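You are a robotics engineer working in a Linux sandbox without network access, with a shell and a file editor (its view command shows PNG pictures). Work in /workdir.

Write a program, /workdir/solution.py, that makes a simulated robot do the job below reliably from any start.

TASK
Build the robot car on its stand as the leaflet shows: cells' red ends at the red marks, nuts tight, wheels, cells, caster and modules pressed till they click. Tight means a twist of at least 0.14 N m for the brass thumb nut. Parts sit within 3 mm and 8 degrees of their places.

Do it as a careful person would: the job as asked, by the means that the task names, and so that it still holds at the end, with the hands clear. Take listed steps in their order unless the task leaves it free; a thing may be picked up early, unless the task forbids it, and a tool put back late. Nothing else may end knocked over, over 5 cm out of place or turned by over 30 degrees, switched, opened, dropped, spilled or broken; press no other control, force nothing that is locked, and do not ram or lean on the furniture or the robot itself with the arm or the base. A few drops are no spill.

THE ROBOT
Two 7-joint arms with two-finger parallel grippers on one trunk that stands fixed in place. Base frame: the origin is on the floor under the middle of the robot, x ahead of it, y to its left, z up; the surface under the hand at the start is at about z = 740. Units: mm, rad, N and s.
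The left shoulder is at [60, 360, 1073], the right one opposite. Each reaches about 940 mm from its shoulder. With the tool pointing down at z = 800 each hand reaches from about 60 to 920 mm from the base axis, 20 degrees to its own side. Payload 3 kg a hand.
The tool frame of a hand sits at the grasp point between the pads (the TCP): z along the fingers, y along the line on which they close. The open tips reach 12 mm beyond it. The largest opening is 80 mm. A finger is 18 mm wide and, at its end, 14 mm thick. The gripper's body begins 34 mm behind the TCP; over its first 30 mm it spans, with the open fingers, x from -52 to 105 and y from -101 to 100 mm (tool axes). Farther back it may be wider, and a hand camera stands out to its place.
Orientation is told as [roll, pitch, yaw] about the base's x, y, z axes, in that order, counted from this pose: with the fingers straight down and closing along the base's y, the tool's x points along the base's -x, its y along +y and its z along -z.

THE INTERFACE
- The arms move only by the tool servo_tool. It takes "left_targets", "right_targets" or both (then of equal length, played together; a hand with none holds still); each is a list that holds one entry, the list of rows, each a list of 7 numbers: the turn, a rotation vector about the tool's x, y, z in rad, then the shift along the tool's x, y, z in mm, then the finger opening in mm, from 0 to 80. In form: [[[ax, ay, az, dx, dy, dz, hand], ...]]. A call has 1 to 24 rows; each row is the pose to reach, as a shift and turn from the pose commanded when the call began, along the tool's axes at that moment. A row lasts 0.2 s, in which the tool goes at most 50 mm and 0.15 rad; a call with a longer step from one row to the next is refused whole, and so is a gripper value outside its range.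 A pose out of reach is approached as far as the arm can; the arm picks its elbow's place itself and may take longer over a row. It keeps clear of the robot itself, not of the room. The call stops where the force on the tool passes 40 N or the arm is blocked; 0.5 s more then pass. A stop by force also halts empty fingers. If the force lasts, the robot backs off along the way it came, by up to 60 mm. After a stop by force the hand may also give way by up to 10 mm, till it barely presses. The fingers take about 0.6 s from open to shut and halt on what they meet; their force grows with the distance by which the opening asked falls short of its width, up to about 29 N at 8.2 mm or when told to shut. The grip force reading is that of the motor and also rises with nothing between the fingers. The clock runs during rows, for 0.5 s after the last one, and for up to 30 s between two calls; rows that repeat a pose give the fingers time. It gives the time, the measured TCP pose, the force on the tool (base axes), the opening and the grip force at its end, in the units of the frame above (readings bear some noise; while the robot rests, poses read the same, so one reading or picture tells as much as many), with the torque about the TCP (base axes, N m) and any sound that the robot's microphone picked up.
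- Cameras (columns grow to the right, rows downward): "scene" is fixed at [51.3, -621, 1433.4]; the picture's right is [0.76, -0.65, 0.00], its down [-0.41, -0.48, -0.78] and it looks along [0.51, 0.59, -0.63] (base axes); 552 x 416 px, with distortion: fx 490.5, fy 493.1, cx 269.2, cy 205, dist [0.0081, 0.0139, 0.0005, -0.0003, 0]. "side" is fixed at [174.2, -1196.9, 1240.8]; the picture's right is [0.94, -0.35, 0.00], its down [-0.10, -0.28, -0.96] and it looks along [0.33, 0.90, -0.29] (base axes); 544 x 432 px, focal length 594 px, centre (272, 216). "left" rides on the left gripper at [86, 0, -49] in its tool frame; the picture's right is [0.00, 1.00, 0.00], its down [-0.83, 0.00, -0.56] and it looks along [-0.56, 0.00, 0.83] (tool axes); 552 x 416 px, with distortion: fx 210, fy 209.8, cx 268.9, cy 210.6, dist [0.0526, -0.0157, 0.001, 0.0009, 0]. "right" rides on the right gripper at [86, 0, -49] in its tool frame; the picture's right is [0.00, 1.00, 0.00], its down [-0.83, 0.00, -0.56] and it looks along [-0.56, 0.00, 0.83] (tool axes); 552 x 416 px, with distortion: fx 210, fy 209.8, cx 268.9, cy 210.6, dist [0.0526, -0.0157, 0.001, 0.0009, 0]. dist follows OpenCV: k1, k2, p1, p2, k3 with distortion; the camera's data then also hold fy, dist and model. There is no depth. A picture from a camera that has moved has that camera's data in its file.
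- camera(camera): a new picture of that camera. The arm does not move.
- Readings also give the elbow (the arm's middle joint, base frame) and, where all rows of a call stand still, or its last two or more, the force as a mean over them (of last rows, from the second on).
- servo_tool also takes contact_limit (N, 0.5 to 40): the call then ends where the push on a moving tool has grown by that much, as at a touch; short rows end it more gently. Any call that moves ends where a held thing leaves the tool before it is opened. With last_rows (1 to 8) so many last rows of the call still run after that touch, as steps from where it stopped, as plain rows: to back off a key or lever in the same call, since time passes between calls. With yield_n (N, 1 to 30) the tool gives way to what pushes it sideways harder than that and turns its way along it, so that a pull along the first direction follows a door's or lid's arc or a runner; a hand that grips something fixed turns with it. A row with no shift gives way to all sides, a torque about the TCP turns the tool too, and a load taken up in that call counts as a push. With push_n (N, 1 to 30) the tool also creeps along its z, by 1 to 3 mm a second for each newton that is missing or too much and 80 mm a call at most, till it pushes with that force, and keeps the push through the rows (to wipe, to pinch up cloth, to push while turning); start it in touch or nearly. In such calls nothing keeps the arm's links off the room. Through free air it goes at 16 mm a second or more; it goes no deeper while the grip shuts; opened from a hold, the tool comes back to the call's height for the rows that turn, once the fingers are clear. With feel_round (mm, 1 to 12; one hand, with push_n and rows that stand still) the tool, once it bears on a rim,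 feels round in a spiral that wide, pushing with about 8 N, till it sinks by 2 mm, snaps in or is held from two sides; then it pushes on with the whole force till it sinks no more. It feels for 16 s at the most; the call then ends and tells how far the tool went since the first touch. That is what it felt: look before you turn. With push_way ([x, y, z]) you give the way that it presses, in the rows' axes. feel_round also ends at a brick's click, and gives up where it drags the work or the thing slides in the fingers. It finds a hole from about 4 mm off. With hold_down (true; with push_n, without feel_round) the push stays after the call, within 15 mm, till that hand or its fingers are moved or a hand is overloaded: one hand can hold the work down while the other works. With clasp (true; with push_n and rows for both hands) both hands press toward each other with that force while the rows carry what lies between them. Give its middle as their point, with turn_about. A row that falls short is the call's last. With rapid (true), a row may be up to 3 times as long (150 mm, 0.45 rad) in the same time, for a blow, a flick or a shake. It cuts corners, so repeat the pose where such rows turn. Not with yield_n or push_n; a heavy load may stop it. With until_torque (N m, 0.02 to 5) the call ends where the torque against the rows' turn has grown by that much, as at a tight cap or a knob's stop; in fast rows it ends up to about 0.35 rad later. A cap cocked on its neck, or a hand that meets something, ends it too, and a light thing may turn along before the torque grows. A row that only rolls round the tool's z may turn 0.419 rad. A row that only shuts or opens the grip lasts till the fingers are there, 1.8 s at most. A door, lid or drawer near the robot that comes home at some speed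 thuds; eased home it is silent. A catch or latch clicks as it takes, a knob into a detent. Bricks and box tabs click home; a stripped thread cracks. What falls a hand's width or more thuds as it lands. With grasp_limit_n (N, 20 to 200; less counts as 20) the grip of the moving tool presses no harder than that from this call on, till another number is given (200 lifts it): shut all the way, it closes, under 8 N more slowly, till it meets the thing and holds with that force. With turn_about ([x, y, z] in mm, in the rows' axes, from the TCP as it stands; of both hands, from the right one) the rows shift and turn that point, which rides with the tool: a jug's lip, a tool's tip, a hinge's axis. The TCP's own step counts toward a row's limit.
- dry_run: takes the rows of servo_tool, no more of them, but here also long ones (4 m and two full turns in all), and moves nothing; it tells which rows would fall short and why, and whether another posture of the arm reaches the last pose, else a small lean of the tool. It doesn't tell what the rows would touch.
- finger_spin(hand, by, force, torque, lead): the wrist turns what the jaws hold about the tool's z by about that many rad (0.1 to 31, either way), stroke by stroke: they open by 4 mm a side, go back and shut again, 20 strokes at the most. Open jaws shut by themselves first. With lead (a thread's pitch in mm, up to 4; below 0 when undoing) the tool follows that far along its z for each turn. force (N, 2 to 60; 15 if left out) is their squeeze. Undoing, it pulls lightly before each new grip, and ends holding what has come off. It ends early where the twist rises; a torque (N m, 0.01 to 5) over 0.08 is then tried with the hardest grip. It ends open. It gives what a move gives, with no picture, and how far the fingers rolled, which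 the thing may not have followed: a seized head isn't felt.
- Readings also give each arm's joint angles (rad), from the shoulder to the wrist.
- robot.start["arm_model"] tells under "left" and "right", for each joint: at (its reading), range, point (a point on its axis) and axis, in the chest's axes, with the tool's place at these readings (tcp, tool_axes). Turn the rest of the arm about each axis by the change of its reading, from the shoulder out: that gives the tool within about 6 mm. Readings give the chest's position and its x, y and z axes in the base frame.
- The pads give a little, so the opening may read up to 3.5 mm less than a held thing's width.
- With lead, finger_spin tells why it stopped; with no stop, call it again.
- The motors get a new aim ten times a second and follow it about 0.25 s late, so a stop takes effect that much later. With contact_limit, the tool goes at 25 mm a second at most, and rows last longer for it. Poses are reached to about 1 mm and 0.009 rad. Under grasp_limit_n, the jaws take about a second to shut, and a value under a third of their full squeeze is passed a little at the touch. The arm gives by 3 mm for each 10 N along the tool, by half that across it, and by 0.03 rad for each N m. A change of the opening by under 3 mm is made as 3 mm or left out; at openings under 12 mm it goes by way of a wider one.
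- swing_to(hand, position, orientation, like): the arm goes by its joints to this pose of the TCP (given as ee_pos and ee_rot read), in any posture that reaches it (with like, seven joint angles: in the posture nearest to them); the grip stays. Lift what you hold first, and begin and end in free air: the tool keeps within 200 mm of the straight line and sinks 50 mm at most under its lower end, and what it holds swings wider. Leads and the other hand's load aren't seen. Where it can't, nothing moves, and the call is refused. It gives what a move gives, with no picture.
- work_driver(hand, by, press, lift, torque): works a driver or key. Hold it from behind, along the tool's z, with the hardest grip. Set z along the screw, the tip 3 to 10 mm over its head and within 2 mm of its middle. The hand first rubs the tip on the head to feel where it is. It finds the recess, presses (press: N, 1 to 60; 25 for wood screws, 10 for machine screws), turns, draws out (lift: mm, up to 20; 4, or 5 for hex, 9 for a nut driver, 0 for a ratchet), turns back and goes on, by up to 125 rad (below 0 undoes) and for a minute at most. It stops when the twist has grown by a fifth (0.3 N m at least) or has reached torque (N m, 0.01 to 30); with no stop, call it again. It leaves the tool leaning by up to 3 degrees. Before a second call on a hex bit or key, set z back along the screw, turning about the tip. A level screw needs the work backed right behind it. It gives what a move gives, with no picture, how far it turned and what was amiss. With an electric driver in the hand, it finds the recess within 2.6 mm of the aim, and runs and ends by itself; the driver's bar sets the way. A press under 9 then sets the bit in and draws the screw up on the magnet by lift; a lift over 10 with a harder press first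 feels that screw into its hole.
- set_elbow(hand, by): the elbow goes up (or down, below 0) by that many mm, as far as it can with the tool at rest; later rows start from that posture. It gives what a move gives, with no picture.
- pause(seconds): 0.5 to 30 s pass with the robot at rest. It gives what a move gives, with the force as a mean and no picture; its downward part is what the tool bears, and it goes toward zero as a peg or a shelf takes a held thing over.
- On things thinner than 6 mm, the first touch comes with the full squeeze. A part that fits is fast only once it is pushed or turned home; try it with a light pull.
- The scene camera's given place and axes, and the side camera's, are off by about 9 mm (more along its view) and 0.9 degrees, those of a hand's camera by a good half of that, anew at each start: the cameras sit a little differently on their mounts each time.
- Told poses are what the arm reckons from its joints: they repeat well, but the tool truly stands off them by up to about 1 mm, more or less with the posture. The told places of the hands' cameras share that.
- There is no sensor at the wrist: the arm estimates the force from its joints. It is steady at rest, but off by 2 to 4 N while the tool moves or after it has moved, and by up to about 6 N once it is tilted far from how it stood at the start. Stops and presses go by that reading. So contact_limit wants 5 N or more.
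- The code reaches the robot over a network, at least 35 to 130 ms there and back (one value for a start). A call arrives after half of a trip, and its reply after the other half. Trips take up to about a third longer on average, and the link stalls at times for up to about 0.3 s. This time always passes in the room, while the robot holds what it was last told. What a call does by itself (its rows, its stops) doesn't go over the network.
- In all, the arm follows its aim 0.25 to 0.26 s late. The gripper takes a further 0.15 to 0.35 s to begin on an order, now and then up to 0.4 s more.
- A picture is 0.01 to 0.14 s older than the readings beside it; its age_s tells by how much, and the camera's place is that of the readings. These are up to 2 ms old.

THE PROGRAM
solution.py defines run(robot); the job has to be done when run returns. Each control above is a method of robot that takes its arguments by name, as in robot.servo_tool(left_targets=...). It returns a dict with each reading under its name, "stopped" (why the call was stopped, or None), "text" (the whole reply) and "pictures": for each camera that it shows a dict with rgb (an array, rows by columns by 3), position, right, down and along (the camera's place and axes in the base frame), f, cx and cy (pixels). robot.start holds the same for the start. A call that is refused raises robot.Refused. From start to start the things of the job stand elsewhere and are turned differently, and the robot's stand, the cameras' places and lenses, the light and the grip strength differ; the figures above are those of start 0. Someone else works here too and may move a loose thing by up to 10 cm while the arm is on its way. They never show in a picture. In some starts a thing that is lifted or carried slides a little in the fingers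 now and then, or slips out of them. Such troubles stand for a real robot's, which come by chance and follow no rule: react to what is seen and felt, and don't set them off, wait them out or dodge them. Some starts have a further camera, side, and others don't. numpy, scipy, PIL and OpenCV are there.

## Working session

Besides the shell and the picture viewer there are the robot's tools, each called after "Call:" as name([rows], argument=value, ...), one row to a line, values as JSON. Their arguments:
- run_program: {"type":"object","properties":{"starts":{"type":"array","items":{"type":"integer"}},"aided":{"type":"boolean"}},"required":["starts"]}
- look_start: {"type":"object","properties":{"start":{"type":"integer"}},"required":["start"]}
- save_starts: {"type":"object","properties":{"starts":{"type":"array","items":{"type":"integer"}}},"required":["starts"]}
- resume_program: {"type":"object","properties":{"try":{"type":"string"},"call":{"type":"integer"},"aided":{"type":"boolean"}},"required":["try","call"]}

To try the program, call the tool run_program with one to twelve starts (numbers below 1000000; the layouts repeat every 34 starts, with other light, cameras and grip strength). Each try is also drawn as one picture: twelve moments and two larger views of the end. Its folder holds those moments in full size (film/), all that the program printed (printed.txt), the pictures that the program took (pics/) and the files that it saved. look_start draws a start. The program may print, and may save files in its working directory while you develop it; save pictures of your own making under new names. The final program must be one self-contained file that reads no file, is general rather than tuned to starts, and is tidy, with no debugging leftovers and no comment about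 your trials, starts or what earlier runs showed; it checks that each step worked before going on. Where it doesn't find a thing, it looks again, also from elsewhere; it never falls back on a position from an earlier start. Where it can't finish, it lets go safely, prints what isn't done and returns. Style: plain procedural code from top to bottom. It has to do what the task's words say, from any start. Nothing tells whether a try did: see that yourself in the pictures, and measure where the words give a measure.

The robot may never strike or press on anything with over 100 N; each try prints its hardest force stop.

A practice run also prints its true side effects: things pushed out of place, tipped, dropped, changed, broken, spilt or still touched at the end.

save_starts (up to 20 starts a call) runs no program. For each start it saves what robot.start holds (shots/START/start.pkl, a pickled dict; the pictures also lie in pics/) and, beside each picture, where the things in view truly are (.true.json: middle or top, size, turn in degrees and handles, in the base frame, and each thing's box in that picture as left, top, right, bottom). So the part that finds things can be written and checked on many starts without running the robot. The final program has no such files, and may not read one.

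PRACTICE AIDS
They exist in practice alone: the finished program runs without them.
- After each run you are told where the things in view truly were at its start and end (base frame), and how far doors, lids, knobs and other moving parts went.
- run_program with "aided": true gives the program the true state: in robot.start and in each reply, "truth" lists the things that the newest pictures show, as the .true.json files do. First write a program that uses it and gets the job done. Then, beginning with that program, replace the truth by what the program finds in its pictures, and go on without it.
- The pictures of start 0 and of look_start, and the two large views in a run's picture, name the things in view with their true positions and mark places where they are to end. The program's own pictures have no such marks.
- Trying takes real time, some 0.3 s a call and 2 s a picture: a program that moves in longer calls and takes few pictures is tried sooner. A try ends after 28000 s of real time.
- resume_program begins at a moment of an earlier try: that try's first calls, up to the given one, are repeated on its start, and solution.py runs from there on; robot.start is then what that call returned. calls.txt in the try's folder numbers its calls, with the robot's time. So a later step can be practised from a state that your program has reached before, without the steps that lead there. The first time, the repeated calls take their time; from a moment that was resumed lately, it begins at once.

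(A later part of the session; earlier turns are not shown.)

```bash
cd /workdir; cat src/i_job.py | sed -n 291,540p; cat src/b_steps.py
```

```text
    settle(world, arm, tools[0 if upright else reach.argmin()])
    for attempt in range(4):
        if upright:
            reply = order(world, "finger_spin", hand=arm["side"], by=31, force=15, torque=0.16, lead=PITCH)
            log("spin", reply["stopped"], reply["fingers rolled"], (arm["tool"] - tools[0])[:3, 3])
            if not reply["stopped"]:
                continue
        else:
            turn_by_strokes(world, arm, 4 if attempt else 42)
        reply = order(world, "finger_spin", hand=arm["side"], by=1 if upright else 0.3, force=30, torque=0.2)
        log("tighten", reply["stopped"], reply["fingers rolled"], (arm["tool"] - tools[0])[:3, 3])
        if "twist" in (reply["stopped"] or ""):
            return True
    return False


def put_in(world, thing, step, plan):
    """Takes the held part to its seat and leaves it there."""
    arm, kind, way, views = plan["arm"], thing["kind"], step["way"], thing["seen before"][2]
    swing(world, arm, plan["over"])
    for again in (False, True):
        goal = line_up(world, thing, step, plan, views)
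        if slide_in(world, thing, step, arm, goal):
            break
        glide(world, arm, frame(-way * (step["depth"] + 5)) @ goal, pace=3, contact_limit=15)
        if again:
            raise Setback("it would not go in")
        lift(world, arm, 45)
        if kind != "deck":
            views = two_views(world, arm, seat_of(step)[:3, 3])
    cloud = cloud_without(world, thing)
    free = [more for more in (8, 14, 20) if has_room(world, arm, arm["tool"], plan["width"] + more + 2, cloud)]
    let_go(world, arm, plan["width"] + (8 if kind == "nut" else max(free, default=4)))
    thing["tight"] = kind == "nut" and screw_down(world, arm, thing)
    thing["pose"] = seat_of(step)
    if way[2] == 0:
        glide(world, arm, frame(-way * (step["depth"] + 10)) @ arm["tool"], pace=8)
    lift(world, arm, 25, pace=8)
    lift(world, arm, 35)


def lies_in_seat(thing, step):
    """Whether a loose part stands in its seat, so that it only has to be pressed or screwed home."""
    kind, seat, way = thing["kind"], seat_of(step), step["way"]
    off = middle_at(thing) - carry(seat, middle_of(MODELS[kind]))
    return length(np.cross(off, way)) < 4.5 and -4 < -off @ way < step["depth"] + 2 and angle_between(kind, thing["pose"], seat) < 15


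def sits_home(world, thing, step):
    """Looks whether a part that gives no click sits in its seat."""
    arm, over = thing["seen before"][:2]
    set_fingers(world, arm, 80)
    swing(world, arm, over)
    views = two_views(world, arm, seat_of(step)[:3, 3])
    locate_host(world, step["host"], views)
    thing["pose"] = seat_of(step)
    pose, agreement = refine(world, thing, views, (2, 2, 3, 3, 3, 3), (2, 1.5, 1.2, 1, 1))
    log("check", agreement, inverse(thing["pose"]) @ pose, gap_between(thing["kind"], pose, thing["pose"]))
    show(views, dict(thing, pose=pose), neighbours(world, thing))
    return agreement > 0.58 and (pose - thing["pose"])[2, 3] < 1.4 and gap_between(thing["kind"], pose, thing["pose"]) < 3


def press_with_tips(world, thing, step, most):
    """Presses a part that lies loose in its seat with the shut fingertips. Tells how far short of home they stay."""
    arm, above, tool = plan_press(world, thing, step)
    way = step["way"]
    set_fingers(world, arm, 0)
    swing(world, arm, above)
    glide(world, arm, frame(20 * (Z - way)) @ tool)
    glide(world, arm, frame(-20 * way) @ tool, pace=5, contact_limit=10)
    glide(world, arm, tool, pace=2, contact_limit=6)
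    log("touch", (arm["tool"] - tool)[:3, 3], arm["force"])
    if short_of(arm, tool, way) < step["depth"] + 4:
        press(world, arm, thing, way, most)
        if thing["kind"] == "cell" and not has_clicked(world, thing):
            for along in (3, -6, 3):
                push(world, arm, way, 9, along * seat_of(step)[:3, 0])
                log("  rub", (arm["tool"] - tool)[:3, 3], arm["force"])
            press(world, arm, thing, way, most)
    left = short_of(arm, tool, way)
    log("pressed", left)
    glide(world, arm, frame(-20 * way) @ tool, pace=8)
    lift(world, arm, 40)
    return left


def screw_again(world, thing, step):
    """Takes a new hold on a nut that sits on its stud, and screws it down. Tells whether it is tight."""
    cloud, seat = cloud_without(world, thing), seat_of(step)
    options = [(*seat_options(world, step, arm, grip, cloud), arm) for arm in world["arms"].values() for grip, _ in fitting_grips(step)]
    cost, _, over, arm = min(options, key=lambda option: option[0])
    if cost == np.inf:
        return False
    set_fingers(world, arm, GRIPS["nut"][1] + 8)
    swing(world, arm, over)
    thing["pose"] = shift(z=np.clip((thing["pose"] - seat)[2, 3] + 1, 1, THREAD + 1)) @ seat
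    tight = screw_down(world, arm, thing)
    lift(world, arm, RISE, pace=8)
    return tight


def make_fast(world, thing, step):
    """Sees to it that a part that lies in its seat is home and fast there. Tells whether it is."""
    if thing["kind"] == "nut":
        return thing["tight"] or screw_again(world, thing, step)
    if thing["kind"] in ("motor", "deck"):
        return sits_home(world, thing, step) or abs(press_with_tips(world, thing, step, 13)) < 2.5
    if not has_clicked(world, thing):
        press_with_tips(world, thing, step, 21 if thing["kind"] == "cell" else 30)
    return has_clicked(world, thing)


# ---------------------------------------------------------------- the job

def move_part(world, thing, plan, step=None):
    """Carries a plan out. A grip that fails is shunned from then on."""
    log_plan(step, plan)
    try:
        if "seat" in plan:
            measure_seat(world, thing, step, plan)
        pick(world, thing, plan)
        if "seat" in plan:
            put_in(world, thing, step, plan)
        else:
            set_down(world, thing, plan)
    except Setback as setback:
        if not isinstance(setback, Surprise):
            world["shunned"].append(plan["pose"] @ plan["grip"])
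            thing["sure"] = False
        raise


def find_lost(world):
    for thing in list(world["things"]):
        if thing["state"] == "lost":
            hunt(world, thing)


def fetch(world, thing):
    """Moves a part to a free spot. Tells whether that could be done."""
    for _ in range(5):
        try:
            find_lost(world)
            make_sure(world, thing)
            plan = plan_fetch(world, thing)
            if plan:
                move_part(world, thing, plan)
            return plan is not None
        except Setback as setback:
            log("SETBACK", setback)
            recover(world)
    return False


def make_room(world, thing):
    """Moves the nearest neighbour of a part out of the way. Tells whether there was one to move."""
    near = cKDTree(cloud_of([thing])[1:])
    others = [(near.query(cloud_of([other])[1::5])[0].min(), other) for other in world["things"] if other["state"] == "loose" and other is not thing]
    return any(gap < 90 and fetch(world, other) for gap, other in sorted(others, key=lambda pair: pair[0]))


def do_step(world, step):
    """Fits one part, with all that has to be done for it first. Gives that part."""
    world["shunned"], doubted = [], False
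    for _ in range(12):
        try:
            find_lost(world)
            thing = next_part(world, step)
            if lies_in_seat(thing, step) and "seen before" in thing and thing["tries"] < 2:
                thing["tries"] += 1
                if make_fast(world, thing, step):
                    thing.update(pose=seat_of(step), state="fitted")
                    del thing["seen before"]
                    return thing
                thing["state"] = "lost"
                continue
            if any([fetch(world, other) for other in in_the_way(world, step)]):
                continue
            make_sure(world, thing)
            if thing["kind"] == "motor":
                thing["home"] = seat_of(step)
            plan = plan_move(world, thing, step)
            if plan:
                move_part(world, thing, plan, step)
            elif not doubted:
                log("NO PLAN")
                thing["sure"], doubted = False, True
            elif not make_room(world, thing):
                break
        except Setback as setback:
            log("SETBACK", setback)
            recover(world)
    raise Failure(f"the {step['name']} can't be fitted")


def prepare(world):
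    """Finds all parts, and fetches those that the growing car would shut in."""
    for higher in (0, 50):
        if "car" not in world:
            survey(world, higher)
    if "car" not in world:
        raise Failure("the chassis can't be found")
    world["done"]["chassis"] = world["car"]
    find_lost(world)
    for thing in shut_in_later(world, leaflet_steps()):
        fetch(world, thing)


def look_over(world):
    """Sees to it that the finished car sits properly on its stand."""
    for _ in range(4):
        try:
            views = look_at(world, carry(world["car"]["pose"], (-24, 0, POST)), 190, lambda way: 12 * (1 - way @ X))
            locate_host(world, world["done"]["deck"], views)
            show(views, world["car"], neighbours(world, world["car"]))
            return check_seated(world)
        except Setback as setback:
            log("SETBACK", setback)
            recover(world)
    raise Failure("the car sits askew on its stand")


def stand_clear(world):
    """Lets go of what a hand may still hold, where it comes to bear, and parks the arms."""
    for arm in world["arms"].values():
        try:
            if arm["load"]:
                glide(world, arm, shift(z=TABLE + 13 - arm["tool"][2, 3]) @ arm["tool"], pace=5, contact_limit=6)
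                let_go(world, arm, arm["opening"] + 8)
                lift(world, arm, RISE, pace=8)
            if not is_parked(arm):
                swing(world, arm, arm["parked"])
        except Setback as setback:
            print(f"The {arm['side']} arm stays where it is: {setback}.")


def run(robot):
    world = {"robot": robot, "arms": {side: arm_from(robot.start, side) for side in ("left", "right")},
             "things": [], "done": {}, "shunned": [], "clicks": 0, "nudges": 0}
    note(world, robot.start)
    try:
        prepare(world)
        for step in leaflet_steps():
            world["done"][step["name"]] = do_step(world, dict(step, host=world["done"][step["host"]]))
        look_over(world)
    except (Failure, Setback) as failure:
        print(f"Stopped: {failure}.")
    stand_clear(world)
    missing = [step["name"] for step in leaflet_steps() if step["name"] not in world["done"]]
    print("Not fitted: " + ", ".join(missing) + "." if missing else "The car is built.")


# ---------------------------------------------------------------- the leaflet

def leaflet_steps():
    """Each part with what it goes onto, its seat there, the way and depth it goes in, and how far short of home the hand lets go."""
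    def step(name, kind, host, seat, depth, short=0.0, way=-Z, **more):
        return dict(more, name=name, kind=kind, host=host, seat=seat, depth=depth, short=short, way=way)

    return [
        step("caster", "caster", "chassis", shift(-86.9), 15, 1.0),
        step("left cell", "cell", "chassis", shift(7.4, 12.5, 9.4), 9, 5.5),
        step("right cell", "cell", "chassis", shift(7.4, -12.5, 9.4), 9, 10.0, rolls=(10, 15, 20)),
        step("left motor", "motor", "chassis", shift(12.25, 39.25, 11.2), 18, 4.0),
        step("right motor", "motor", "chassis", shift(12.25, -39.25, 11.2) @ spin(X, 180), 18, 4.0),
        step("left wheel", "wheel", "left motor", shift(21, 15) @ ALONG_Y, 9, way=-Y, rolls=(0, 8, -8, 16, -16)),
        step("right wheel", "wheel", "right motor", shift(21, 15) @ ALONG_Y, 9, way=Y, rolls=(0, 8, -8, 16, -16)),
        step("deck", "deck", "chassis", shift(z=POST), 17.4),
        step("front nut", "nut", "deck", shift(-50, 0, DECK), 13.8),
        step("rear nut", "nut", "deck", shift(50, 0, DECK), 13.8),
        step("servo", "servo", "deck", shift(-78.7, 0, DECK), 5.4),
        step("controller", "controller", "deck", shift(-0.4, 0, DECK), 4),
        step("radio", "radio", "deck", shift(-3.3, 39.9, DECK), 5.4),
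        step("buzzer", "buzzer", "deck", shift(-3.3, -39.9, DECK), 5.4),
        step("left lamp", "lamp", "deck", shift(-100.2, 19.8, DECK), 5.4),
        step("right lamp", "lamp", "deck", shift(-100.2, -19.8, DECK), 5.4),
        step("driver", "driver", "controller", shift(-6, 0, 6), 8.3),
        step("sonar", "sonar", "servo", shift(z=29), 4.9),
    ]
```

```bash
cd /workdir; cat src/h_track.py; cat dev/dbg.py
```

```text
# ---------------------------------------------------------------- keeping track of the things

COUNTS = {kind: 2 if kind in ("motor", "wheel", "cell", "lamp", "nut") else 1 for kind in KINDS}
STATIONS = [("right", 450, -130, 960, 0, 0), ("right", 450, -420, 960, 0, 0), ("right", 740, -420, 960, 0, 0),
            ("right", 700, -130, 980, 0, 10), ("right", 580, 0, 980, 0, 10),
            ("left", 450, 280, 960, 0, 0), ("left", 700, 260, 980, 0, 10), ("left", 640, 250, 960, 70, 10), ("left", 500, 250, 960, 90, 10)]


def middle_at(thing):
    return carry(thing["pose"], middle_of(MODELS[thing["kind"]]))


def drawn(things):
    return [(MODELS[thing["kind"]], thing["pose"]) for thing in things if thing["kind"] != "board" and thing["state"] not in ("held", "lost")]


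def neighbours(world, thing):
    """The other things that may hide a thing or touch its outline."""
    return drawn([other for other in world["things"] if other is not thing and length(middle_at(other) - middle_at(thing)) < 250])


def on_table(world, place):
    if "car" not in world:
        return 450 < place[0] < 900 and abs(place[1]) < 300
    x, y, _ = carry(inverse(world["car"]["pose"]), place)
    return room_gaps(world, np.r_[place[:2], TABLE + 10][None])[0] > -5 and place[0] > 250 and y > -600 and (abs(y) > 53 or abs(x + 24) > 88)


def nearest_rest(kind, pose):
    return min((rest for rest, _, _ in KINDS[kind][1]), key=lambda rest: tilt_between(kind, rest, pose))


def may_lean(thing):
    """Whether a part's tilt has to be measured, because its way of resting does not tell it."""
    return thing["kind"] in ASKEW or tilt_between(thing["kind"], nearest_rest(thing["kind"], thing["pose"]), thing["pose"]) > 2


def settled(world, kind, pose):
    """A found pose, set to the way of resting that it is close to."""
    rest, middle = nearest_rest(kind, pose), carry(pose, middle_of(MODELS[kind]))
    floor = floor_at(world, kind, middle)
    if kind == "chassis":
        return frame(pose[:3, 3]) @ spin(Z, heading(pose[:2, 0]))
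    if tilt_between(kind, rest, pose) > max(7, 170 / radius_of(kind)) or abs(carry(pose, SKINS[kind])[:, 2].min() - floor) > 3:
        return pose
    up = rest[2, :3]
    if kind in ROUND:
        axis = ROUND[kind]
        up = (up @ axis) * axis + length(np.cross(up, axis)) * np.cross(axis, np.cross(pose[2, :3], axis)) / length(np.cross(pose[2, :3], axis))
    pose = frame(turn=np.cross(pose[:3, :3] @ up, Z)) @ pose
    return resting(kind, pose, middle, 0, floor)


def find(world, kind, views, allowed, thing=None):
    """Looks for a part outside what the other known things cover. Gives how clearly the views show one, and its pose."""
    frees = [clear_of(view, drawn([other for other in world["things"] if other is not thing])) for view in views]
    quality, pose = search(kind, views, frees, allowed, functools.partial(floor_at, world), thing and thing["pose"])
    log("find", kind, quality)
    return quality, None if pose is None else settled(world, kind, pose)


def enter(world, kind, pose, state):
    """Adds a thing to what is known."""
    world["things"].append({"kind": kind, "pose": pose, "state": state, "sure": True, "spots": [], "tries": 0, "vain hunts": 0,
                            "clicks": np.inf, "tight": False})
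    return world["things"][-1]


def note_board(world, deck):
    """The wooden board lies under the deck where that is first found."""
    if "board" not in world:
        world["board"] = enter(world, "board", deck, "fixed")


def take_stock(world, views):
    """Finds the chassis, the leaflet and then the parts, as far as the views show them."""
    for kind, count in COUNTS.items():
        for _ in range(count):
            quality, pose = find(world, kind, views, functools.partial(on_table, world))
            if kind == "chassis":
                if quality < 0.55:
                    return
                world["car"], world["seated"] = enter(world, kind, pose, "fitted"), [pose]
                world["leaflet"] = find_leaflet(views, [clear_of(view, drawn(world["things"])) for view in views], pose)
            elif quality < 0.55:
                enter(world, kind, world["car"]["pose"] @ shift(-20, 300 if kind in ("deck", "cell", "caster") else -300), "lost")
            else:
                enter(world, kind, pose, "loose")
                if kind == "deck":
                    note_board(world, pose)


def survey(world, higher):
    """Looks the table over with both hands' cameras, and learns from the same pictures how these sit on the hands."""
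    shots = {side: [] for side in world["arms"]}
    for side, x, y, z, yaw, pitch in STATIONS:
        arm = world["arms"][side]
        tool = shift(x, y, z + higher) @ spin(Z, yaw) @ spin(Y, pitch) @ frame(turn=DOWN)
        swing(world, arm, postures(world, arm, tool[None], cloud_of([]), 0)[1][0])
        shots[side].append((picture_from(world, arm), arm["tool"]))
    views = []
    for side, arm in world["arms"].items():
        arm["mount"] = mount_from([picture for picture, _ in shots[side]], arm["opening"])[0]
        views += [view_of(picture, tool, arm["mount"], arm["opening"]) for picture, tool in shots[side]]
    take_stock(world, views)


def spot_again(world, thing, views, radius):
    """Looks for a loose part within a radius of where it was. It counts as lost if it isn't there."""
    kind, last, middle = thing["kind"], thing["pose"], middle_at(thing)
    if on_car(world, thing):
        quality, pose = judge_near(kind, [last], views, neighbours(world, thing))
        log("near", quality)
    else:
        quality, pose = find(world, kind, views, lambda place: length((place - middle)[:2]) < radius, thing)
    if quality < 0.5:
        thing.update(state="lost", sure=False)
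        return False
    if kind == "lamp":
        pose = min((pose @ turn for turn in LAMP_TURNS), key=lambda pose: angle_between(kind, pose, last))
    thing.update(pose=pose, state="loose", sure=thing["sure"] and gap_between(kind, pose, last) < 10)
    return True


def make_sure(world, thing):
    """Looks closely at a part if there is doubt how it lies. Only its bulb tells a lamp's ends and sides apart, so that has to show."""
    kind, views = thing["kind"], []
    for _ in range(0 if thing["sure"] and kind != "lamp" else 3):
        axes = thing["pose"][:3, :3] * (kind == "lamp")
        views = look_at(world, middle_at(thing), 110 + radius_of(kind), lambda way: 15 * abs(way @ axes[:, 2]) + 4 * max(0, -way @ axes[:, 0])
                        + 5 * sum(ramp(way @ view["camera"][:3, 2], 0.8, 1) for view in views) + 5 * way[2]) + views
        if not views:
            break
        if not spot_again(world, thing, views[:2], 40):
            raise Surprise("it is not where it was")
        if kind != "lamp":
            break
        pose = refine(world, thing, views, (2, 2, 0.6, 1, 1, 4))[0]
        bulbs = np.array([np.mean([bulb_shown(view, pose @ turn, neighbours(world, thing)) for view in views]) for turn in LAMP_TURNS])
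        thing["pose"] = pose @ LAMP_TURNS[bulbs.argmax()]
        log("closely", bulbs * 10)
        show(views, thing, [])
        if bulbs.max() > 0.1 + 1.5 * max(0, np.sort(bulbs)[-2]):
            break
    thing["sure"] = True


def fallen(world, thing):
    """The pose of a part that has dropped straight down from where it was last."""
    others = neighbours(world, thing)
    drops = (shift(z=-drop) @ thing["pose"] for drop in range(0, 400, 3))
    return shift(z=4) @ next(pose for pose in drops if buried(thing["kind"], pose, others) > 0)


def look_for_change(world, thing):
    """Looks at the car again from where its seat was measured, for a part that has fallen onto it."""
    arm, joints, earlier, seat = thing["seen before"]
    set_fingers(world, arm, 80)
    swing(world, arm, joints)
    views = []
    for before in earlier:
        if has_room(world, arm, before["tool"], 80, cloud_without(world, None)):
            settle(world, arm, before["tool"])
            views.append(look(world, arm))
            views[-1]["changed"] = changes(views[-1], before)
    found = search_among(thing["kind"], views, drawn(world["things"]), thing["pose"], [seat, fallen(world, thing)])
    log("change", found[0], found[1])
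    show(views + earlier, {"kind": thing["kind"], "pose": found[1]}, [])
    return found


def hunt(world, thing):
    """Goes over the car and the table from close by, outward from where a part was last seen, till it shows."""
    kind, last, car = thing["kind"], middle_at(thing), world["car"]["pose"][:3, 3]
    best = look_for_change(world, thing) if "seen before" in thing and length((last - car)[:2]) < 220 else (0.0, None)
    table = [car + (x, y, -PLATE) for x in (-250, -70, 110) for y in range(-480, 481, 192)]
    stations = [(place, -Z) for place in [np.r_[last[:2], TABLE]] + sorted(table, key=lambda place: length(place - last))]
    stations[7:7] = [(car + (-24, 0, 0) - 50 * way, way) for way in (X, Y, -Y, -X)]
    for k, (place, way) in enumerate(stations):
        if best[0] > 0.68:
            break
        views = look_at(world, place, 200, lambda direction: 12 * (1 - direction @ way))
        if views:
            best = best_of([best, find(world, kind, views, functools.partial(on_table, world), thing)])
            if best[0] < 0.68 and (way[2] == 0 or k < 3) and length((last - car)[:2]) < 300:
                quality, pose = search_among(kind, views, drawn(world["things"]), thing["pose"], [])
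                log("among", quality)
                best = best_of([best, (quality - 0.12, pose)])
            show(views, {"kind": kind, "pose": shift(*place) if best[1] is None else best[1]}, [])
    thing["vain hunts"] = (thing["vain hunts"] + 1) * (best[0] <= 0.68)
    if best[0] < 0.5 or thing["vain hunts"] > 2:
        raise Failure(f"the {kind} can't be found")
    thing.update(pose=settled(world, kind, best[1]), state="loose", sure=False)
    if kind == "deck":
        note_board(world, thing["pose"])


def refine(world, thing, views, slack, sigmas=(1.5, 1.2, 1, 1)):
    """A thing's pose, fitted closely to the views, and how well it agrees with them."""
    ground = carry(thing["pose"], SKINS[thing["kind"]])[:, 2].min()
    return fit(MODELS[thing["kind"]], thing["pose"], views, slack, sigmas, neighbours(world, thing), ground=ground)


def is_gone(world, thing, view):
    """Whether a view shows that a thing is not where it is thought to be."""
    score, share = match(view, clear_of(view, []), thing["kind"], thing["pose"], 1)[0], in_sight(view, thing["kind"], thing["pose"], neighbours(world, thing))
    log("there", score, share)
    return share > 0.6 and score < 0.3


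def move_car(world, change):
    for thing in world["things"]:
        if thing["state"] == "fitted":
            thing["pose"] = change @ thing["pose"]


def locate_host(world, host, views):
    """Measures where the car, which has some play on its stand, and the part that takes the next one are, as the working hand sees them."""
    base = world["done"].get("deck", world["car"])
    level = frame((*base["pose"][:2, 3], TABLE + PLATE + POST * (base["kind"] == "deck"))) @ spin(Z, heading(base["pose"][:2, 0]))
    model, others = MODELS[base["kind"]], neighbours(world, base)
    pose, agreement = fit(model, base["pose"], views, (3, 3, 0.5, 0.06, 0.06, 1.5), (2, 1.5, 1.2, 1, 1), others, prior=level, ground=TABLE)
    leaning, better = fit(model, pose, views, (4, 4, 3, 3, 3, 3), (2.5, 2, 1.5, 1.2, 1, 1), others, ground=TABLE)
    if length(leaning[:2, 2]) > 0.02 and better > agreement + 0.03:
        log("ASKEW", better, np.degrees(leaning[:2, 2]))
        pose = leaning
    log("base", agreement, inverse(base["pose"]) @ pose, pose[:3, 3])
    move_car(world, pose @ inverse(base["pose"]))
    world["seated"] += [world["car"]["pose"]] * (pose is not leaning)
    if host is not base:
        host["pose"] = refine(world, host, views, (0.3, 0.3, 0.3, 0.4, 0.4, 0.4))[0]


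def in_hand(arm, view, pose, slack=(2, 0.7, 2, 0.7, 6, 0.7), sigmas=(2.5, 2, 1.5, 1.2, 1, 1)):
    """The held part fitted to a view: its pose in the hand and how well it agrees."""
    kind = arm["load"]["kind"]
    seen, agreement = fit(MODELS[kind], pose, [dict(view, camera=arm["mount"], hand=view["hand"][:1])], slack, sigmas)
    return same_twin(kind, seen, pose), agreement


def locate_load(arm, view):
    """Measures how the held part sits in the hand.

    One camera tells distance poorly, but with the same error each time, so slides are told against a picture taken at the grip.
    """
    load = arm["load"]
    seen, agreement = in_hand(arm, view, load["in hand"] @ inverse(load["gripped"]) @ load["first seen"])
    if agreement < load["first agreement"] - 0.1:
        slides = [shift(x, 0, z) @ spin(Y, turn) for x, z, turn in itertools.product((0, 3, -3), (0, 3, 6), (0, 10, -10))]
        seen, agreement = max((in_hand(arm, view, slide @ load["first seen"]) for slide in slides), key=lambda found: found[1])
    if agreement > load["first agreement"] + 0.2:
        load["first seen"] = load["gripped"]
    then, now = (project(view["lens"], carry(inverse(arm["mount"]) @ pose, SKINS[load["kind"]][::5])) for pose in (load["first seen"], seen))
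    pixels = np.linalg.norm(now - then, axis=1).mean()
    start = seen @ inverse(load["first seen"]) @ load["gripped"] if pixels > 2 else load["gripped"]
    load["in hand"] = in_hand(arm, view, start, (0.15, 0.7, 0.5, 0.7, 1.5, 0.7), (1.2, 1, 1))[0]
    log("load", agreement, "px", pixels, rel(load["kind"], seen, load["first seen"]), "tight", rel(load["kind"], load["in hand"], load["gripped"]))


# ================================================================ DEV ONLY
import pickle, time, json, os, glob, traceback
np.set_printoptions(precision=1, suppress=True, linewidth=200)
class D: calls = 0; n = 0; t = 0; name = 'start'; cpu0 = time.process_time(); real0 = time.time(); file = None; k = 0
def fmt(a):
    if isinstance(a, np.ndarray) and a.shape == (4, 4): return '[' + ' '.join(f'{v:.1f}' for v in a[:3, 3]) + ' | ' + ' '.join(f'{v:.1f}' for v in np.degrees(turn_of(a))) + ']'
    if isinstance(a, np.ndarray): return '(' + ' '.join(f'{v:.1f}' for v in a.ravel()) + ')'
    if isinstance(a, float): return f'{a:.2f}'
    return str(a)
def log(*a):
    if D.file is None: D.file = open('log.txt', 'a')
    D.file.write(f'{D.calls} ' + ' '.join(fmt(x) for x in a) + '\n'); D.file.flush()
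def rel(kind, a, b): m = middle_of(MODELS[kind]); return frame(carry(a, m) - carry(b, m), (a @ inverse(b))[:3, :3])
def lean_of(T): return np.degrees(np.arccos(np.clip(-T[2, 2], -1, 1))) * np.sign(-T[2, 0])
def log_plan(step, p):
    end = p['goal'] if 'goal' in p else step['host']['pose'] @ p['seat']
    log('PLAN', 'set' if 'goal' in p else 'fit', p['arm']['side'], 'ASKEW' * p['askew'], f"lean {lean_of(p['pose'] @ p['grip']):.0f}>{lean_of(end @ p['grip']):.0f} w {p['width']} cost {p['cost']:.0f}", p['pose'][:3, 3], end[:3, 3])
def slim(v): return {'rgb': v['rgb'].astype(np.uint8), 'camera': v['camera'], 'lens': (v['lens']['matrix'], v['lens']['dist']), 'opening': v.get('opening'), 'hand': [(next((k for k, m in MODELS.items() if m is h[0]), None), h[1]) for h in v['hand']]}
def kind_of(m): return next(k for k, x in MODELS.items() if x is m)
def show(views, thing, others):
    D.n += 1; log('show', D.n)
    pickle.dump({'views': [slim(v) for v in views], 'items': [(thing['kind'], thing['pose'])] + [(kind_of(m), p) for m, p in others], 'name': D.name}, open(f'show{D.n:03d}.pk', 'wb'))
def show_load(views, arm):
    show([dict(v, camera=arm['mount'], hand=v['hand'][:1]) for v in views], {'kind': arm['load']['kind'], 'pose': arm['load']['in hand']}, [])
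_view_of = view_of
def view_of(picture, tool, mount, opening): return dict(_view_of(picture, tool, mount, opening), opening=opening)
_take_stock = take_stock
def take_stock(world, views):
    D.n += 1; pickle.dump({'views': [slim(v) for v in views], 'items': [], 'name': 'stock'}, open(f'show{D.n:03d}.pk', 'wb'))
    _take_stock(world, views); log('stock', D.n, 'lost:', [t['kind'] for t in world['things'] if t['state'] == 'lost'])
class Stop(BaseException): pass
def checkpoint(world, step):
    D.name = step['name']; D.k += 1
    log(f'=== {D.name} t={D.t:.0f} cpu={time.process_time() - D.cpu0:.0f} real={time.time() - D.real0:.0f}')
    [t.pop('seen before', None) for t in world['things']]; pickle.dump(({k: v for k, v in world.items() if k != 'robot'}, D.t, D.calls), open(f'world_{D.calls:04d}.pk', 'wb'))
    if CONFIG.get('until') == D.name: raise Stop()
class Spy:
    def __init__(s, robot): s.robot = robot; s.start = robot.start; s.Refused = robot.Refused
    def __getattr__(s, name):
        def call(**kw):
            t0 = time.time()
            if t0 - D.real0 > CONFIG.get('real', 3900): log('REAL TIME CUT'); raise Stop()
            try: r = getattr(s.robot, name)(**kw)
            except s.Refused as e: log('REFUSED', name, str(e)[:300]); D.calls += CONFIG.get('count_refused', 0); raise
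            D.calls += 1; D.t = r.get('t', D.t)
            with open('texts.txt', 'a') as f: f.write(f"{D.calls} {name} real={time.time() - t0:.1f} pics={list(r.get('pictures', {}))} { {k: v for k, v in kw.items() if 'targets' not in k and k not in ('like', 'position', 'orientation')} } {r.get('text')!r}\n")
            if r.get('stopped') and 'contact_limit' not in kw: log('STOPPED', name, r['stopped'])
            for line in (r.get('text') or '').split('\n'):
                if any(w in line.lower() for w in ('sound', 'click', 'thud', 'heard', 'microphone')): log('SOUND', line[:200])
            return r
        return call
CONFIG = json.load(open('/workdir/dev/config.json'))
_prepare, _run, _steps, _do_step, _survey, _stand_clear, _line_up, _locate_host = prepare, run, leaflet_steps, do_step, survey, stand_clear, line_up, locate_host
def leaflet_steps(): return [s for s in _steps() if s['name'] not in CONFIG.get('skip', [])]
def survey(world, higher):
    _survey(world, higher); checkpoint(world, {'name': 'prepare'})
def prepare(world):
    robot = world['robot']
    if robot.start['t'] < 0.5: return _prepare(world)
    best = None
    for folder in CONFIG['resume']:
        for f in glob.glob(f'/workdir/runs/{folder}/world_*.pk'):
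            w, t, calls = pickle.load(open(f, 'rb'))
            e = abs(t - robot.start['t']) + sum(np.abs(a['joints'] - robot.start[h + '_joint angles']).sum() * 100 for h, a in w['arms'].items())
            if best is None or e < best[0]: best = (e, w, calls, f)
    log('resumed', best[3], best[0]); world.update(best[1]); D.calls = best[2]; D.t = robot.start['t']; note(world, robot.start)
    world.setdefault('nudges', 0); world.setdefault('seated', [pickle.load(open(f, 'rb'))[0]['car']['pose'] for f in sorted(glob.glob(f"/workdir/runs/021_start{CONFIG['resume'][0][9:]}/world_*.pk"))[:6]])
    for t in world['things']:
        for k, v in {'sure': t['kind'] != 'lamp', 'spots': [], 'tries': 0, 'vain hunts': 0, 'clicks': np.inf, 'tight': False}.items(): t.setdefault(k, v)
    if not world['done']: _prepare(world)
def do_step(world, step):
    if step['name'] in world['done']: return world['done'][step['name']]
    checkpoint(world, step); thing = _do_step(world, step); log('DONE', step['name']); return thing
def stand_clear(world):
    checkpoint(world, {'name': 'end'})
    if 'car' in world and CONFIG.get('final_look', 1) and not any(a['load'] for a in world['arms'].values()):
        try:
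            views = [v for way in (X, -Y) for v in look_at(world, world['car']['pose'][:3, 3] + (-24, 0, 30), 190, lambda d: 12 * (1 - d @ way))[:1]]
            show(views, world['car'], neighbours(world, world['car']))
        except Setback: pass
    _stand_clear(world)
DROPPED = set()
def line_up(world, thing, step, plan, views):
    goal = _line_up(world, thing, step, plan, views)
    if D.name in CONFIG.get('drop', []) and D.name not in DROPPED:
        DROPPED.add(D.name); arm = plan['arm']; r = np.random.default_rng(int(D.t * 10)); off = r.uniform((-25, -25, 25), (25, 25, 50)) * (r.uniform() < .7 or (0.02, 0.02, 0))
        if step['way'][2] == 0: off[1] = -abs(off[1]) * step['way'][1]
        log('DROP', off); lift(world, arm, off[2]); glide(world, arm, shift(*off[:2]) @ arm['tool']); t = arm['load']; pose = arm['tool'] @ t['in hand']; arm['load'] = None
        set_fingers(world, arm, plan['width'] + 8); lift(world, arm, 40); set_fingers(world, arm, 0)
        t.update(pose=pose, state='lost', sure=False); raise Surprise('dropped on purpose')
    return goal
def run(robot):
    try: _run(Spy(robot))
    except Stop: pass
    except Exception: log(traceback.format_exc()); print(traceback.format_exc()[-700:])
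    log(f'END t={D.t:.0f} cpu={time.process_time() - D.cpu0:.0f} real={time.time() - D.real0:.0f}')
```

```bash
cd /workdir; cat src/g_move.py; sed -n 1,201p src/e_arm.py
```

```text
# ---------------------------------------------------------------- moving and looking

class Setback(Exception):
    """Something did not go as planned, and the step has to be taken up anew."""


class Surprise(Setback):
    """A setback that is not the plan's fault: a part has moved, or lies otherwise than thought."""


class Failure(Exception):
    """The job can't be carried on."""


def note(world, reply):
    """Takes in the robot's readings, the clicks that it heard, and the loss of a part from the fingers."""
    world["clicks"] += sum(line.count("snap") + line.count("click") for line in reply["text"].splitlines() if line.startswith("heard"))
    for side, arm in world["arms"].items():
        turn = Rotation.from_euler("xyz", reply[side + "_ee_rot"]).as_matrix() @ DOWN
        arm.update(tool=frame(reply[side + "_ee_pos"], turn), joints=np.array(reply[side + "_joint angles"]),
                   opening=reply[side + "_finger_gap"], force=np.array(reply[side + "_force"]))
    for arm in world["arms"].values():
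        thing = arm["load"]
        if thing and arm["opening"] < thing["plan"]["width"] - 5:
            arm["load"] = None
            thing.update(pose=arm["tool"] @ thing["in hand"], state="lost", sure=False)
            raise Surprise("it slipped out of the fingers")
    return reply


def order(world, control, **arguments):
    try:
        return note(world, getattr(world["robot"], control)(**arguments))
    except world["robot"].Refused as refusal:
        raise Setback(f"the robot refused: {refusal}") from None


def play(world, arm, rows, **options):
    rows = [[float(value) for value in row] for row in rows]
    return order(world, "servo_tool", **{arm["side"] + "_targets": [rows]}, **options)


def glide(world, arm, goal, pace=35, **options):
    """Moves the tool along a straight line, by so many mm a row. Tells whether it was stopped by a touch."""
    while True:
        move = inverse(arm["tool"]) @ goal
        whole = np.r_[turn_of(move), move[:3, 3]]
        count = int(max(length(whole[3:]) / pace, length(whole[:3]) / 0.12)) + 1
        rows = [[*(whole * min(k, count) / count), arm["order"]] for k in range(1, min(count + 2, 25))]
        reply = play(world, arm, rows, **options)
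        if reply["stopped"] and not options:
            raise Setback("the hand was stopped on its way")
        if count < 24 or reply["stopped"]:
            return bool(reply["stopped"])


def settle(world, arm, goal):
    """Glides to a pose, and once or twice more while the tool stands off it."""
    for _ in range(3):
        glide(world, arm, goal, pace=20)
        move = inverse(arm["tool"]) @ goal
        if length(move[:3, 3]) < 0.45 and length(turn_of(move)) < 0.008:
            break


def has_room(world, arm, tool, opening, cloud):
    """Whether the hand can stand in a pose near by, with neither it nor the arm touching anything."""
    joints = solve_joints(arm, tool[None], arm["joints"][None])[0]
    gaps = hand_gap(world, tool, opening, cloud), table_gaps(tool[None], opening)[0], arm_gaps(world, arm, joints, cloud)[0]
    return min(gaps) > 0 and wrist_reach(arm, tool[None])[0] < LONGEST + 1


def lift(world, arm, height, pace=20):
    glide(world, arm, shift(z=height) @ arm["tool"], pace)


def set_fingers(world, arm, opening):
    opening = min(opening, 80.0)
    if opening != arm["order"] or opening > arm["opening"] + 2:
        arm["order"] = opening
        play(world, arm, [[0, 0, 0, 0, 0, 0, opening]] * 3)


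def stages(arm, start, end):
    """Splits a swing till the tool keeps near the straight line in each part."""
    places = chain(arm, np.linspace(start, end, 9))[0][:, :3, 3]
    astray = np.linalg.norm(places - np.linspace(places[0], places[-1], 9), axis=1).max()
    if astray < 130 and places[:, 2].min() > min(places[0, 2], places[-1, 2]) - 30:
        return [end]
    return stages(arm, start, (start + end) / 2) + stages(arm, (start + end) / 2, end)


def swing_by(world, arm, joints):
    """One swing by the joints. Tells whether the robot took it on."""
    tool = chain(arm, joints[None])[0][0]
    orientation = Rotation.from_matrix(tool[:3, :3] @ DOWN).as_euler("xyz")
    try:
        reply = world["robot"].swing_to(hand=arm["side"], position=tool[:3, 3].tolist(), orientation=orientation.tolist(), like=joints.tolist())
    except world["robot"].Refused:
        return False
    if note(world, reply)["stopped"]:
        raise Setback("the arm was stopped on its way")
    return True


def swing(world, arm, joints):
    """Takes the arm to a posture, clear of everything; the other arm makes room first."""
    other = other_arm(world, arm)
    if joints is not arm["parked"] and not is_parked(other):
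        swing(world, other, other["parked"])
    for _ in range(6):
        way = route(world, arm, joints, cloud_without(world, None))
        if way is None:
            break
        postures_on_way = [stage for start, end in zip([arm["joints"]] + way, way) for stage in stages(arm, start, end)]
        refused = next((stage for stage in postures_on_way if not swing_by(world, arm, stage)), None)
        if refused is None:
            return order(world, "pause", seconds=0.5)
        if any(glide(world, arm, tool, contact_limit=20) for tool in chain(arm, np.linspace(arm["joints"], refused, 9)[1:4])[0]):
            break
    raise Setback("no clear way for the arm")


def picture_from(world, arm):
    return world["robot"].camera(camera=arm["side"])["pictures"][arm["side"]]


def look(world, arm):
    """A view from the hand's camera. What the hand holds counts as part of the hand."""
    view = dict(view_of(picture_from(world, arm), arm["tool"], arm["mount"], arm["opening"]), tool=arm["tool"])
    if arm["load"]:
        view["hand"].append((MODELS[arm["load"]["kind"]], inverse(arm["mount"]) @ arm["load"]["in hand"]))
    return view


def two_views(world, arm, point):
    """A view of a point and, if there is room to step aside, a second one, so that its distance can be told."""
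    views = [look(world, arm)]
    cloud = cloud_without(world, None)
    tools = np.array([shift(80 * np.cos(angle), 80 * np.sin(angle), 10) @ arm["tool"] for angle in np.arange(12) * np.pi / 6])
    joints, reached = solve_joints(arm, tools, np.tile(arm["joints"], (len(tools), 1)))
    rays = np.array([carry(inverse(tool @ arm["mount"]), point) for tool in [arm["tool"], *tools]])
    ranges = np.linalg.norm(rays, axis=1)
    angles = np.arccos(rays[1:] @ rays[0] / ranges[1:] / ranges[0])
    shown = (rays[1:, 1] < 0.05 * rays[1:, 2]) & (rays[1:, 1] > -0.75 * rays[1:, 2])
    for k in np.argsort(-angles / ranges[1:] * np.where(shown, 1, 0.1)):
        if reached[k] and arm_gaps(world, arm, joints[k:k + 1], cloud)[0] > 10 and np.abs(joints[k] - arm["joints"]).max() < 0.55:
            if all(hand_gap(world, frame(share * (tools[k] - arm["tool"])[:3, 3]) @ arm["tool"], arm["opening"], cloud[::2], load_of(arm)) > 10
                   for share in (0.5, 1)):
                home = arm["tool"]
                glide(world, arm, tools[k])
                views.append(look(world, arm))
                glide(world, arm, home)
                break
    return views


def look_at(world, point, distance, cost_of):
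    """Two views of a point from about this distance, by whichever hand gets there most easily; none if neither can.

    cost_of tells how bad it is to look in a given direction.
    """
    tools = []
    for yaw, pitch in itertools.product(range(0, 360, 30), (10, 25, -30)):
        tool = spin(Z, yaw) @ spin(Y, pitch) @ frame(turn=DOWN)
        tools.append(frame(point - carry(tool @ DESIGN_MOUNT, (0, -0.2 * distance, distance))) @ tool)
    cloud, options = cloud_without(world, None), []
    for arm in world["arms"].values():
        turns = np.array([length(turn_of(inverse(arm["tool"]) @ tool)) + cost_of((tool @ DESIGN_MOUNT)[:3, 2]) for tool in tools])
        options.append((*best_pose(world, arm, tools, 80, cloud, turns + 2 * is_parked(arm), rise=0), arm))
    cost, _, joints, arm = min(options, key=lambda option: option[0])
    if cost == np.inf or route(world, arm, joints, cloud) is None:
        return []
    set_fingers(world, arm, 80)
    swing(world, arm, joints)
    return two_views(world, arm, point)


# ---------------------------------------------------------------- the arms and the room they need

HAND = [hull([(sx * x, sy * y, z) for x, y, z in ((15, 92, -35), (20, 97, -42), (14, 102, -42), (21, 99, -97), (32, 25, -100), (12, 104, -120))
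              for sx in (1, -1) for sy in (1, -1)], WHITE),
        box((-52, -20), (-17, 17), (-80, -45), BLACK), box((-25, 25), (0, 88), (-158, -105), WHITE),
        placed(DESIGN_MOUNT, box((-13, 13), (-7, 19.5), (-24.5, -2.5), BLACK)), box((20, 84), (-5, 5), (-95, -64), BLACK)]
HAND_SKIN = np.r_[HAND[0]["corners"], skin(HAND[:1], 18), skin(HAND[1:], 40)]
TIP_CORNERS = np.array([(s * x, y, z) for x, z in ((5.9, 12.3), (8.9, 9.3), (10.2, -23)) for s in (1, -1) for y in (-1, 1)])
DOWN = np.diag([-1.0, 1.0, -1.0])
LINK_RADII = np.array([62, 58, 58, 65, 62, 65, 55, 55, 56, 48, 50, 50])
LONGEST = 806
READY = np.array([0.3, -0.1, 0, 2.2, 0, 1.0, -0.4])


def arm_from(start, side):
    model = start["arm_model"][side]
    chest = frame(start["chest position"], np.array(start["chest axes"]).T)
    axes = np.array(model["axis"]) @ chest[:3, :3].T
    arm = {"side": side, "sign": 1 if side == "left" else -1, "at": np.array(model["at"]), "range": np.array(model["range"]).T,
           "axes": axes / np.linalg.norm(axes, axis=1, keepdims=True), "points": carry(chest, model["point"]),
           "tool at": chest @ frame(model["tcp"], np.array(model["tool_axes"]).T), "mount": DESIGN_MOUNT, "order": 80.0, "load": None}
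    parked = frame((330, 330 * arm["sign"], 1080), DOWN)
    arm["parked"] = solve_joints(arm, parked[None], np.array([[0, -0.9, 0, 2.8, 0, 1.3, 0]]))[0][0]
    arm["parked balls"] = np.r_[link_balls(arm, arm["parked"][None])[0], carry(parked, [(0, -50, -50), (0, 50, -50), (50, 0, -60)])]
    return arm


def other_arm(world, arm):
    return world["arms"]["left" if arm["side"] == "right" else "right"]


def is_parked(arm):
    return np.abs(arm["joints"] - arm["parked"]).max() < 0.1


def chain(arm, joints):
    """The tool's poses and the joints' axes and points, for rows of joint angles."""
    poses = np.tile(np.eye(4), (len(joints), 1, 1))
    turn, axes, points = poses[:, :3, :3], [], []
    for axis, point, change in zip(arm["axes"], arm["points"], (joints - arm["at"]).T[..., None, None]):
        axes.append(turn @ axis)
        points.append(turn @ point + poses[:, :3, 3])
        across = cross_matrix(axis)
        turn[:] = turn @ (np.eye(3) + np.sin(change) * across + (1 - np.cos(change)) * (across @ across))
        poses[:, :3, 3] = points[-1] - turn @ point
    return poses @ arm["tool at"], np.stack(axes, 1), np.stack(points, 1)


def solve_joints(arm, tools, joints):
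    """Joint angles for tool poses, from these first guesses, and which of them were reached."""
    low, high = arm["range"][0] + 0.12, arm["range"][1] - 0.12
    low[3] = 0.62
    joints, going = np.clip(joints, low, high), np.arange(len(joints))
    for _ in range(30):
        poses, axes, points = chain(arm, joints[going])
        turns = Rotation.from_matrix(tools[going, :3, :3] @ poses[:, :3, :3].transpose(0, 2, 1)).as_rotvec()
        errors = np.c_[(tools[going, :3, 3] - poses[:, :3, 3]) / 300, turns]
        slopes = np.concatenate([np.cross(axes, poses[:, None, :3, 3] - points) / 300, axes], 2)
        off = np.abs(errors).max(1) > 0.002
        going, errors, slopes = going[off], errors[off, :, None], slopes[off]
        if not len(going):
            break
        for _ in range(2):
            steps = (slopes @ np.linalg.solve(slopes.transpose(0, 2, 1) @ slopes + 0.001 * np.eye(6), errors))[..., 0]
            slopes[(joints[going] <= low) & (steps < 0) | (joints[going] >= high) & (steps > 0)] = 0
        joints[going] = np.clip(joints[going] + steps / np.maximum(1, np.abs(steps).max(1, keepdims=True) / 0.5), low, high)
    return joints, ~np.isin(np.arange(len(joints)), going)


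def link_balls(arm, joints):
    """The middles of balls that wrap the arm from its elbow to its wrist."""
    tools, axes, points = chain(arm, joints)
    wrist, back, aside = points[:, 5], axes[:, 4] * arm["sign"], axes[:, 5]
    forearm = [wrist + along * back + out * aside for along, out in ((350, 0), (270, 0), (180, 45), (90, 75), (0, 55), (0, 0))]
    elbow = [arm["points"][0] - 285 * arm["sign"] * axes[:, 2], points[:, 3] + 56 * axes[:, 3], points[:, 3] - 56 * axes[:, 3]]
    return np.stack(elbow + forearm + [tools[:, :3, 3] - along * tools[:, :3, 2] for along in (245, 190, 130)], 1)


def room_gaps(world, points):
    """How far points are from the leaflet and from the walls, the sill and the next bench, which lie fixed round the stand."""
    if "leaflet" not in world:
        return np.full(points.shape[:-1], 100.0)
    x, y, z = np.moveaxis(points - world["car"]["pose"][:3, 3], -1, 0)
    leaflet = depth_in(placed(world["leaflet"], MODELS["leaflet"][0]), points)
    return np.min([leaflet, 598 - y, 345 - x, np.maximum(300 - x, 20 - z), np.maximum(y + 620, 60 - x)], 0)


def cloud_of(things):
    return np.concatenate([np.full((1, 3), -999.0)] + [carry(thing["pose"], SKINS[thing["kind"]]) for thing in things])


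def arm_gaps(world, arm, joints, cloud):
    """How far the arm's links stay from the room, the things and the other arm, which is parked."""
    balls, others = link_balls(arm, joints), other_arm(world, arm)["parked balls"]
    gaps = [room_gaps(world, balls), balls[..., 2] - TABLE - 5, np.linalg.norm(balls[:, :, None] - others, axis=3).min(2) - 85]
    low = balls[..., 2] < cloud[:, 2].max() + 100
    gaps.append(np.full(low.shape, 200.0))
    gaps[-1][low] = cKDTree(cloud[::5]).query(balls[low], distance_upper_bound=120)[0]
    return (np.min(gaps, 0) - LINK_RADII).min(1)


def tip_corners(opening):
    return TIP_CORNERS * (1, opening / 2 + 14, 1)


def table_gaps(tools, opening):
    """How far the hand stays above the table; its body needs more room than its fingertips."""
    heights = [(tools[:, 2, :3] @ points.T).min(1) for points in (tip_corners(opening), HAND_SKIN)]
    return np.minimum(heights[0], heights[1] - 2) + tools[:, 2, 3] - TABLE


def hand_gap(world, tool, opening, cloud, load=None):
    """How far the hand, and what it carries (kind, pose in the hand), stays from the room and from a cloud of points."""
    outline = carry(tool, np.r_[HAND_SKIN, tip_corners(opening)])
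    gap = min(room_gaps(world, outline).min() - 3, 20)
    fingers = finger_models(round(opening, 1))
    groups = [(fingers[:4], 0), (fingers[4:], 0), (HAND[:3], 2), (HAND[3:], 2)]
    if load:
        corners = carry(load[1], SKINS[load[0]])
        groups.append(([box(*zip(corners.min(0), corners.max(0)), WHITE)], 0))
        outline = np.r_[outline, carry(tool, corners[::10])]
        gap = min(gap, carry(tool, corners)[:, 2].min() - TABLE, room_gaps(world, carry(tool, corners[::20])).min())
    points = carry(inverse(tool), within(cloud, outline, 25))
    for bodies, margin in groups:
        near = within(points, corners_of(bodies), max(gap, 0) + margin)
        gap = min([gap] + [depth_in(body, near).min() - margin for body in bodies if len(near)])
    return gap


def wrists_of(arm, tools):
    """Where the wrist stands for each tool pose, seen from the shoulder."""
    return tools[:, :3, 3] - 210 * tools[:, :3, 2] - arm["points"][0]


def wrist_reach(arm, tools):
    return np.linalg.norm(wrists_of(arm, tools), axis=1)


def postures(world, arm, tools, cloud, rise):
    """For each tool pose: what the best posture costs (inf if none will do), and its joint angles when the tool has risen."""
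    wrists = wrists_of(arm, tools)
    seeds = np.array([(-0.35 * elbow, 0.4, elbow, 1.8, 0, 1.0, roll) for elbow in (0, 0.9, -0.9) for roll in (-2.6, -0.8, 1.0)])
    joints = seeds + np.multiply.outer(-arm["sign"] * np.arctan2(wrists[:, 1], wrists[:, 0]), np.eye(7)[0])[:, None]
    goals = np.repeat(tools, len(seeds), 0)
    joints, reached = solve_joints(arm, goals, joints.reshape(-1, 7))
    lifted, cost = joints.copy(), np.full(len(joints), np.inf)
    if reached.any():
        lifted[reached], good = solve_joints(arm, shift(z=rise) @ goals[reached], joints[reached])
        gaps = np.minimum(*(arm_gaps(world, arm, rows[reached], cloud) for rows in (joints, lifted)))
        spare = np.minimum(joints - arm["range"][0], arm["range"][1] - joints)[reached]
        strain = 3 * ramp(spare, 0.5, 0.12).sum(1) + 4 * ramp(joints[reached, 3], 1.05, 0.62) + np.abs(joints[reached]) @ (0, 0, 1, 0, 0.4, 0, 0)
        cost[reached] = np.where(good & (gaps > 5), strain + 5 * ramp(gaps, 35, 5), np.inf)
    best = cost.reshape(len(tools), -1).argmin(1) + len(seeds) * np.arange(len(tools))
    return cost[best], lifted[best]


def load_of(arm):
    return arm["load"] and (arm["load"]["kind"], arm["load"]["in hand"])


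def posture_gaps(world, arm, joints, cloud):
    """How far the arm, the hand and its load stay from everything, for rows of joint angles."""
    tools = chain(arm, joints)[0]
    return np.min([arm_gaps(world, arm, joints, cloud) + 5, table_gaps(tools, arm["opening"]),
                   [hand_gap(world, tool, arm["opening"], cloud[::3], load_of(arm)) for tool in tools]], 0)


def swing_clear(world, arm, start, end, cloud):
    """Whether the arm can go by its joints from one posture to another."""
    gaps = posture_gaps(world, arm, np.linspace(start, end, 4 + int(np.abs(end - start).max() / 0.07)), cloud)
    leaving, arriving = (gap - 2 + np.linspace(0, 40 - 8 * min(gap, 0), len(gaps)) for gap in gaps[[0, -1]])
    return (gaps >= np.minimum(18, np.minimum(leaving, arriving[::-1]))).all()


def ways_between(arm, start, end):
    """Postures to go by on the way to another: first raised ones, then any."""
    rises = []
    for height, inward in ((880, 0), (940, 0.1), (1000, 0.3), (1080, 0.5)):
        tools = chain(arm, np.array([start, end]))[0]
        tools[:, :2, 3] += inward * ((400, 200 * arm["sign"]) - tools[:, :2, 3])
        tools[:, 2, 3] = np.maximum(tools[:, 2, 3], height)
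        raised, reached = solve_joints(arm, tools, np.array([start, end]))
        if reached.all():
            rises.append(raised)
            yield from ([raised[0]], [raised[1]], list(raised))
    yield from ([first, READY, last] for first, last in rises)
    random = np.random.default_rng(0)
    for count in (1, 2) * 120:
        shares = np.sort(random.uniform(0, 1, (count, 1)), 0)
        yield list(np.clip(random.normal(start + shares * (end - start), 0.3), arm["range"][0] + 0.2, arm["range"][1] - 0.2))


def route(world, arm, end, cloud):
    """Postures by which the arm can swing to a posture, or None."""
    clear = (way for way in ways_between(arm, arm["joints"], end) if posture_gaps(world, arm, np.array(way), cloud).min() > 15)
    for way in itertools.chain([[]], clear):
        if all(swing_clear(world, arm, a, b, cloud) for a, b in zip([arm["joints"]] + way, way + [end])):
            return way + [end]
    return None
```

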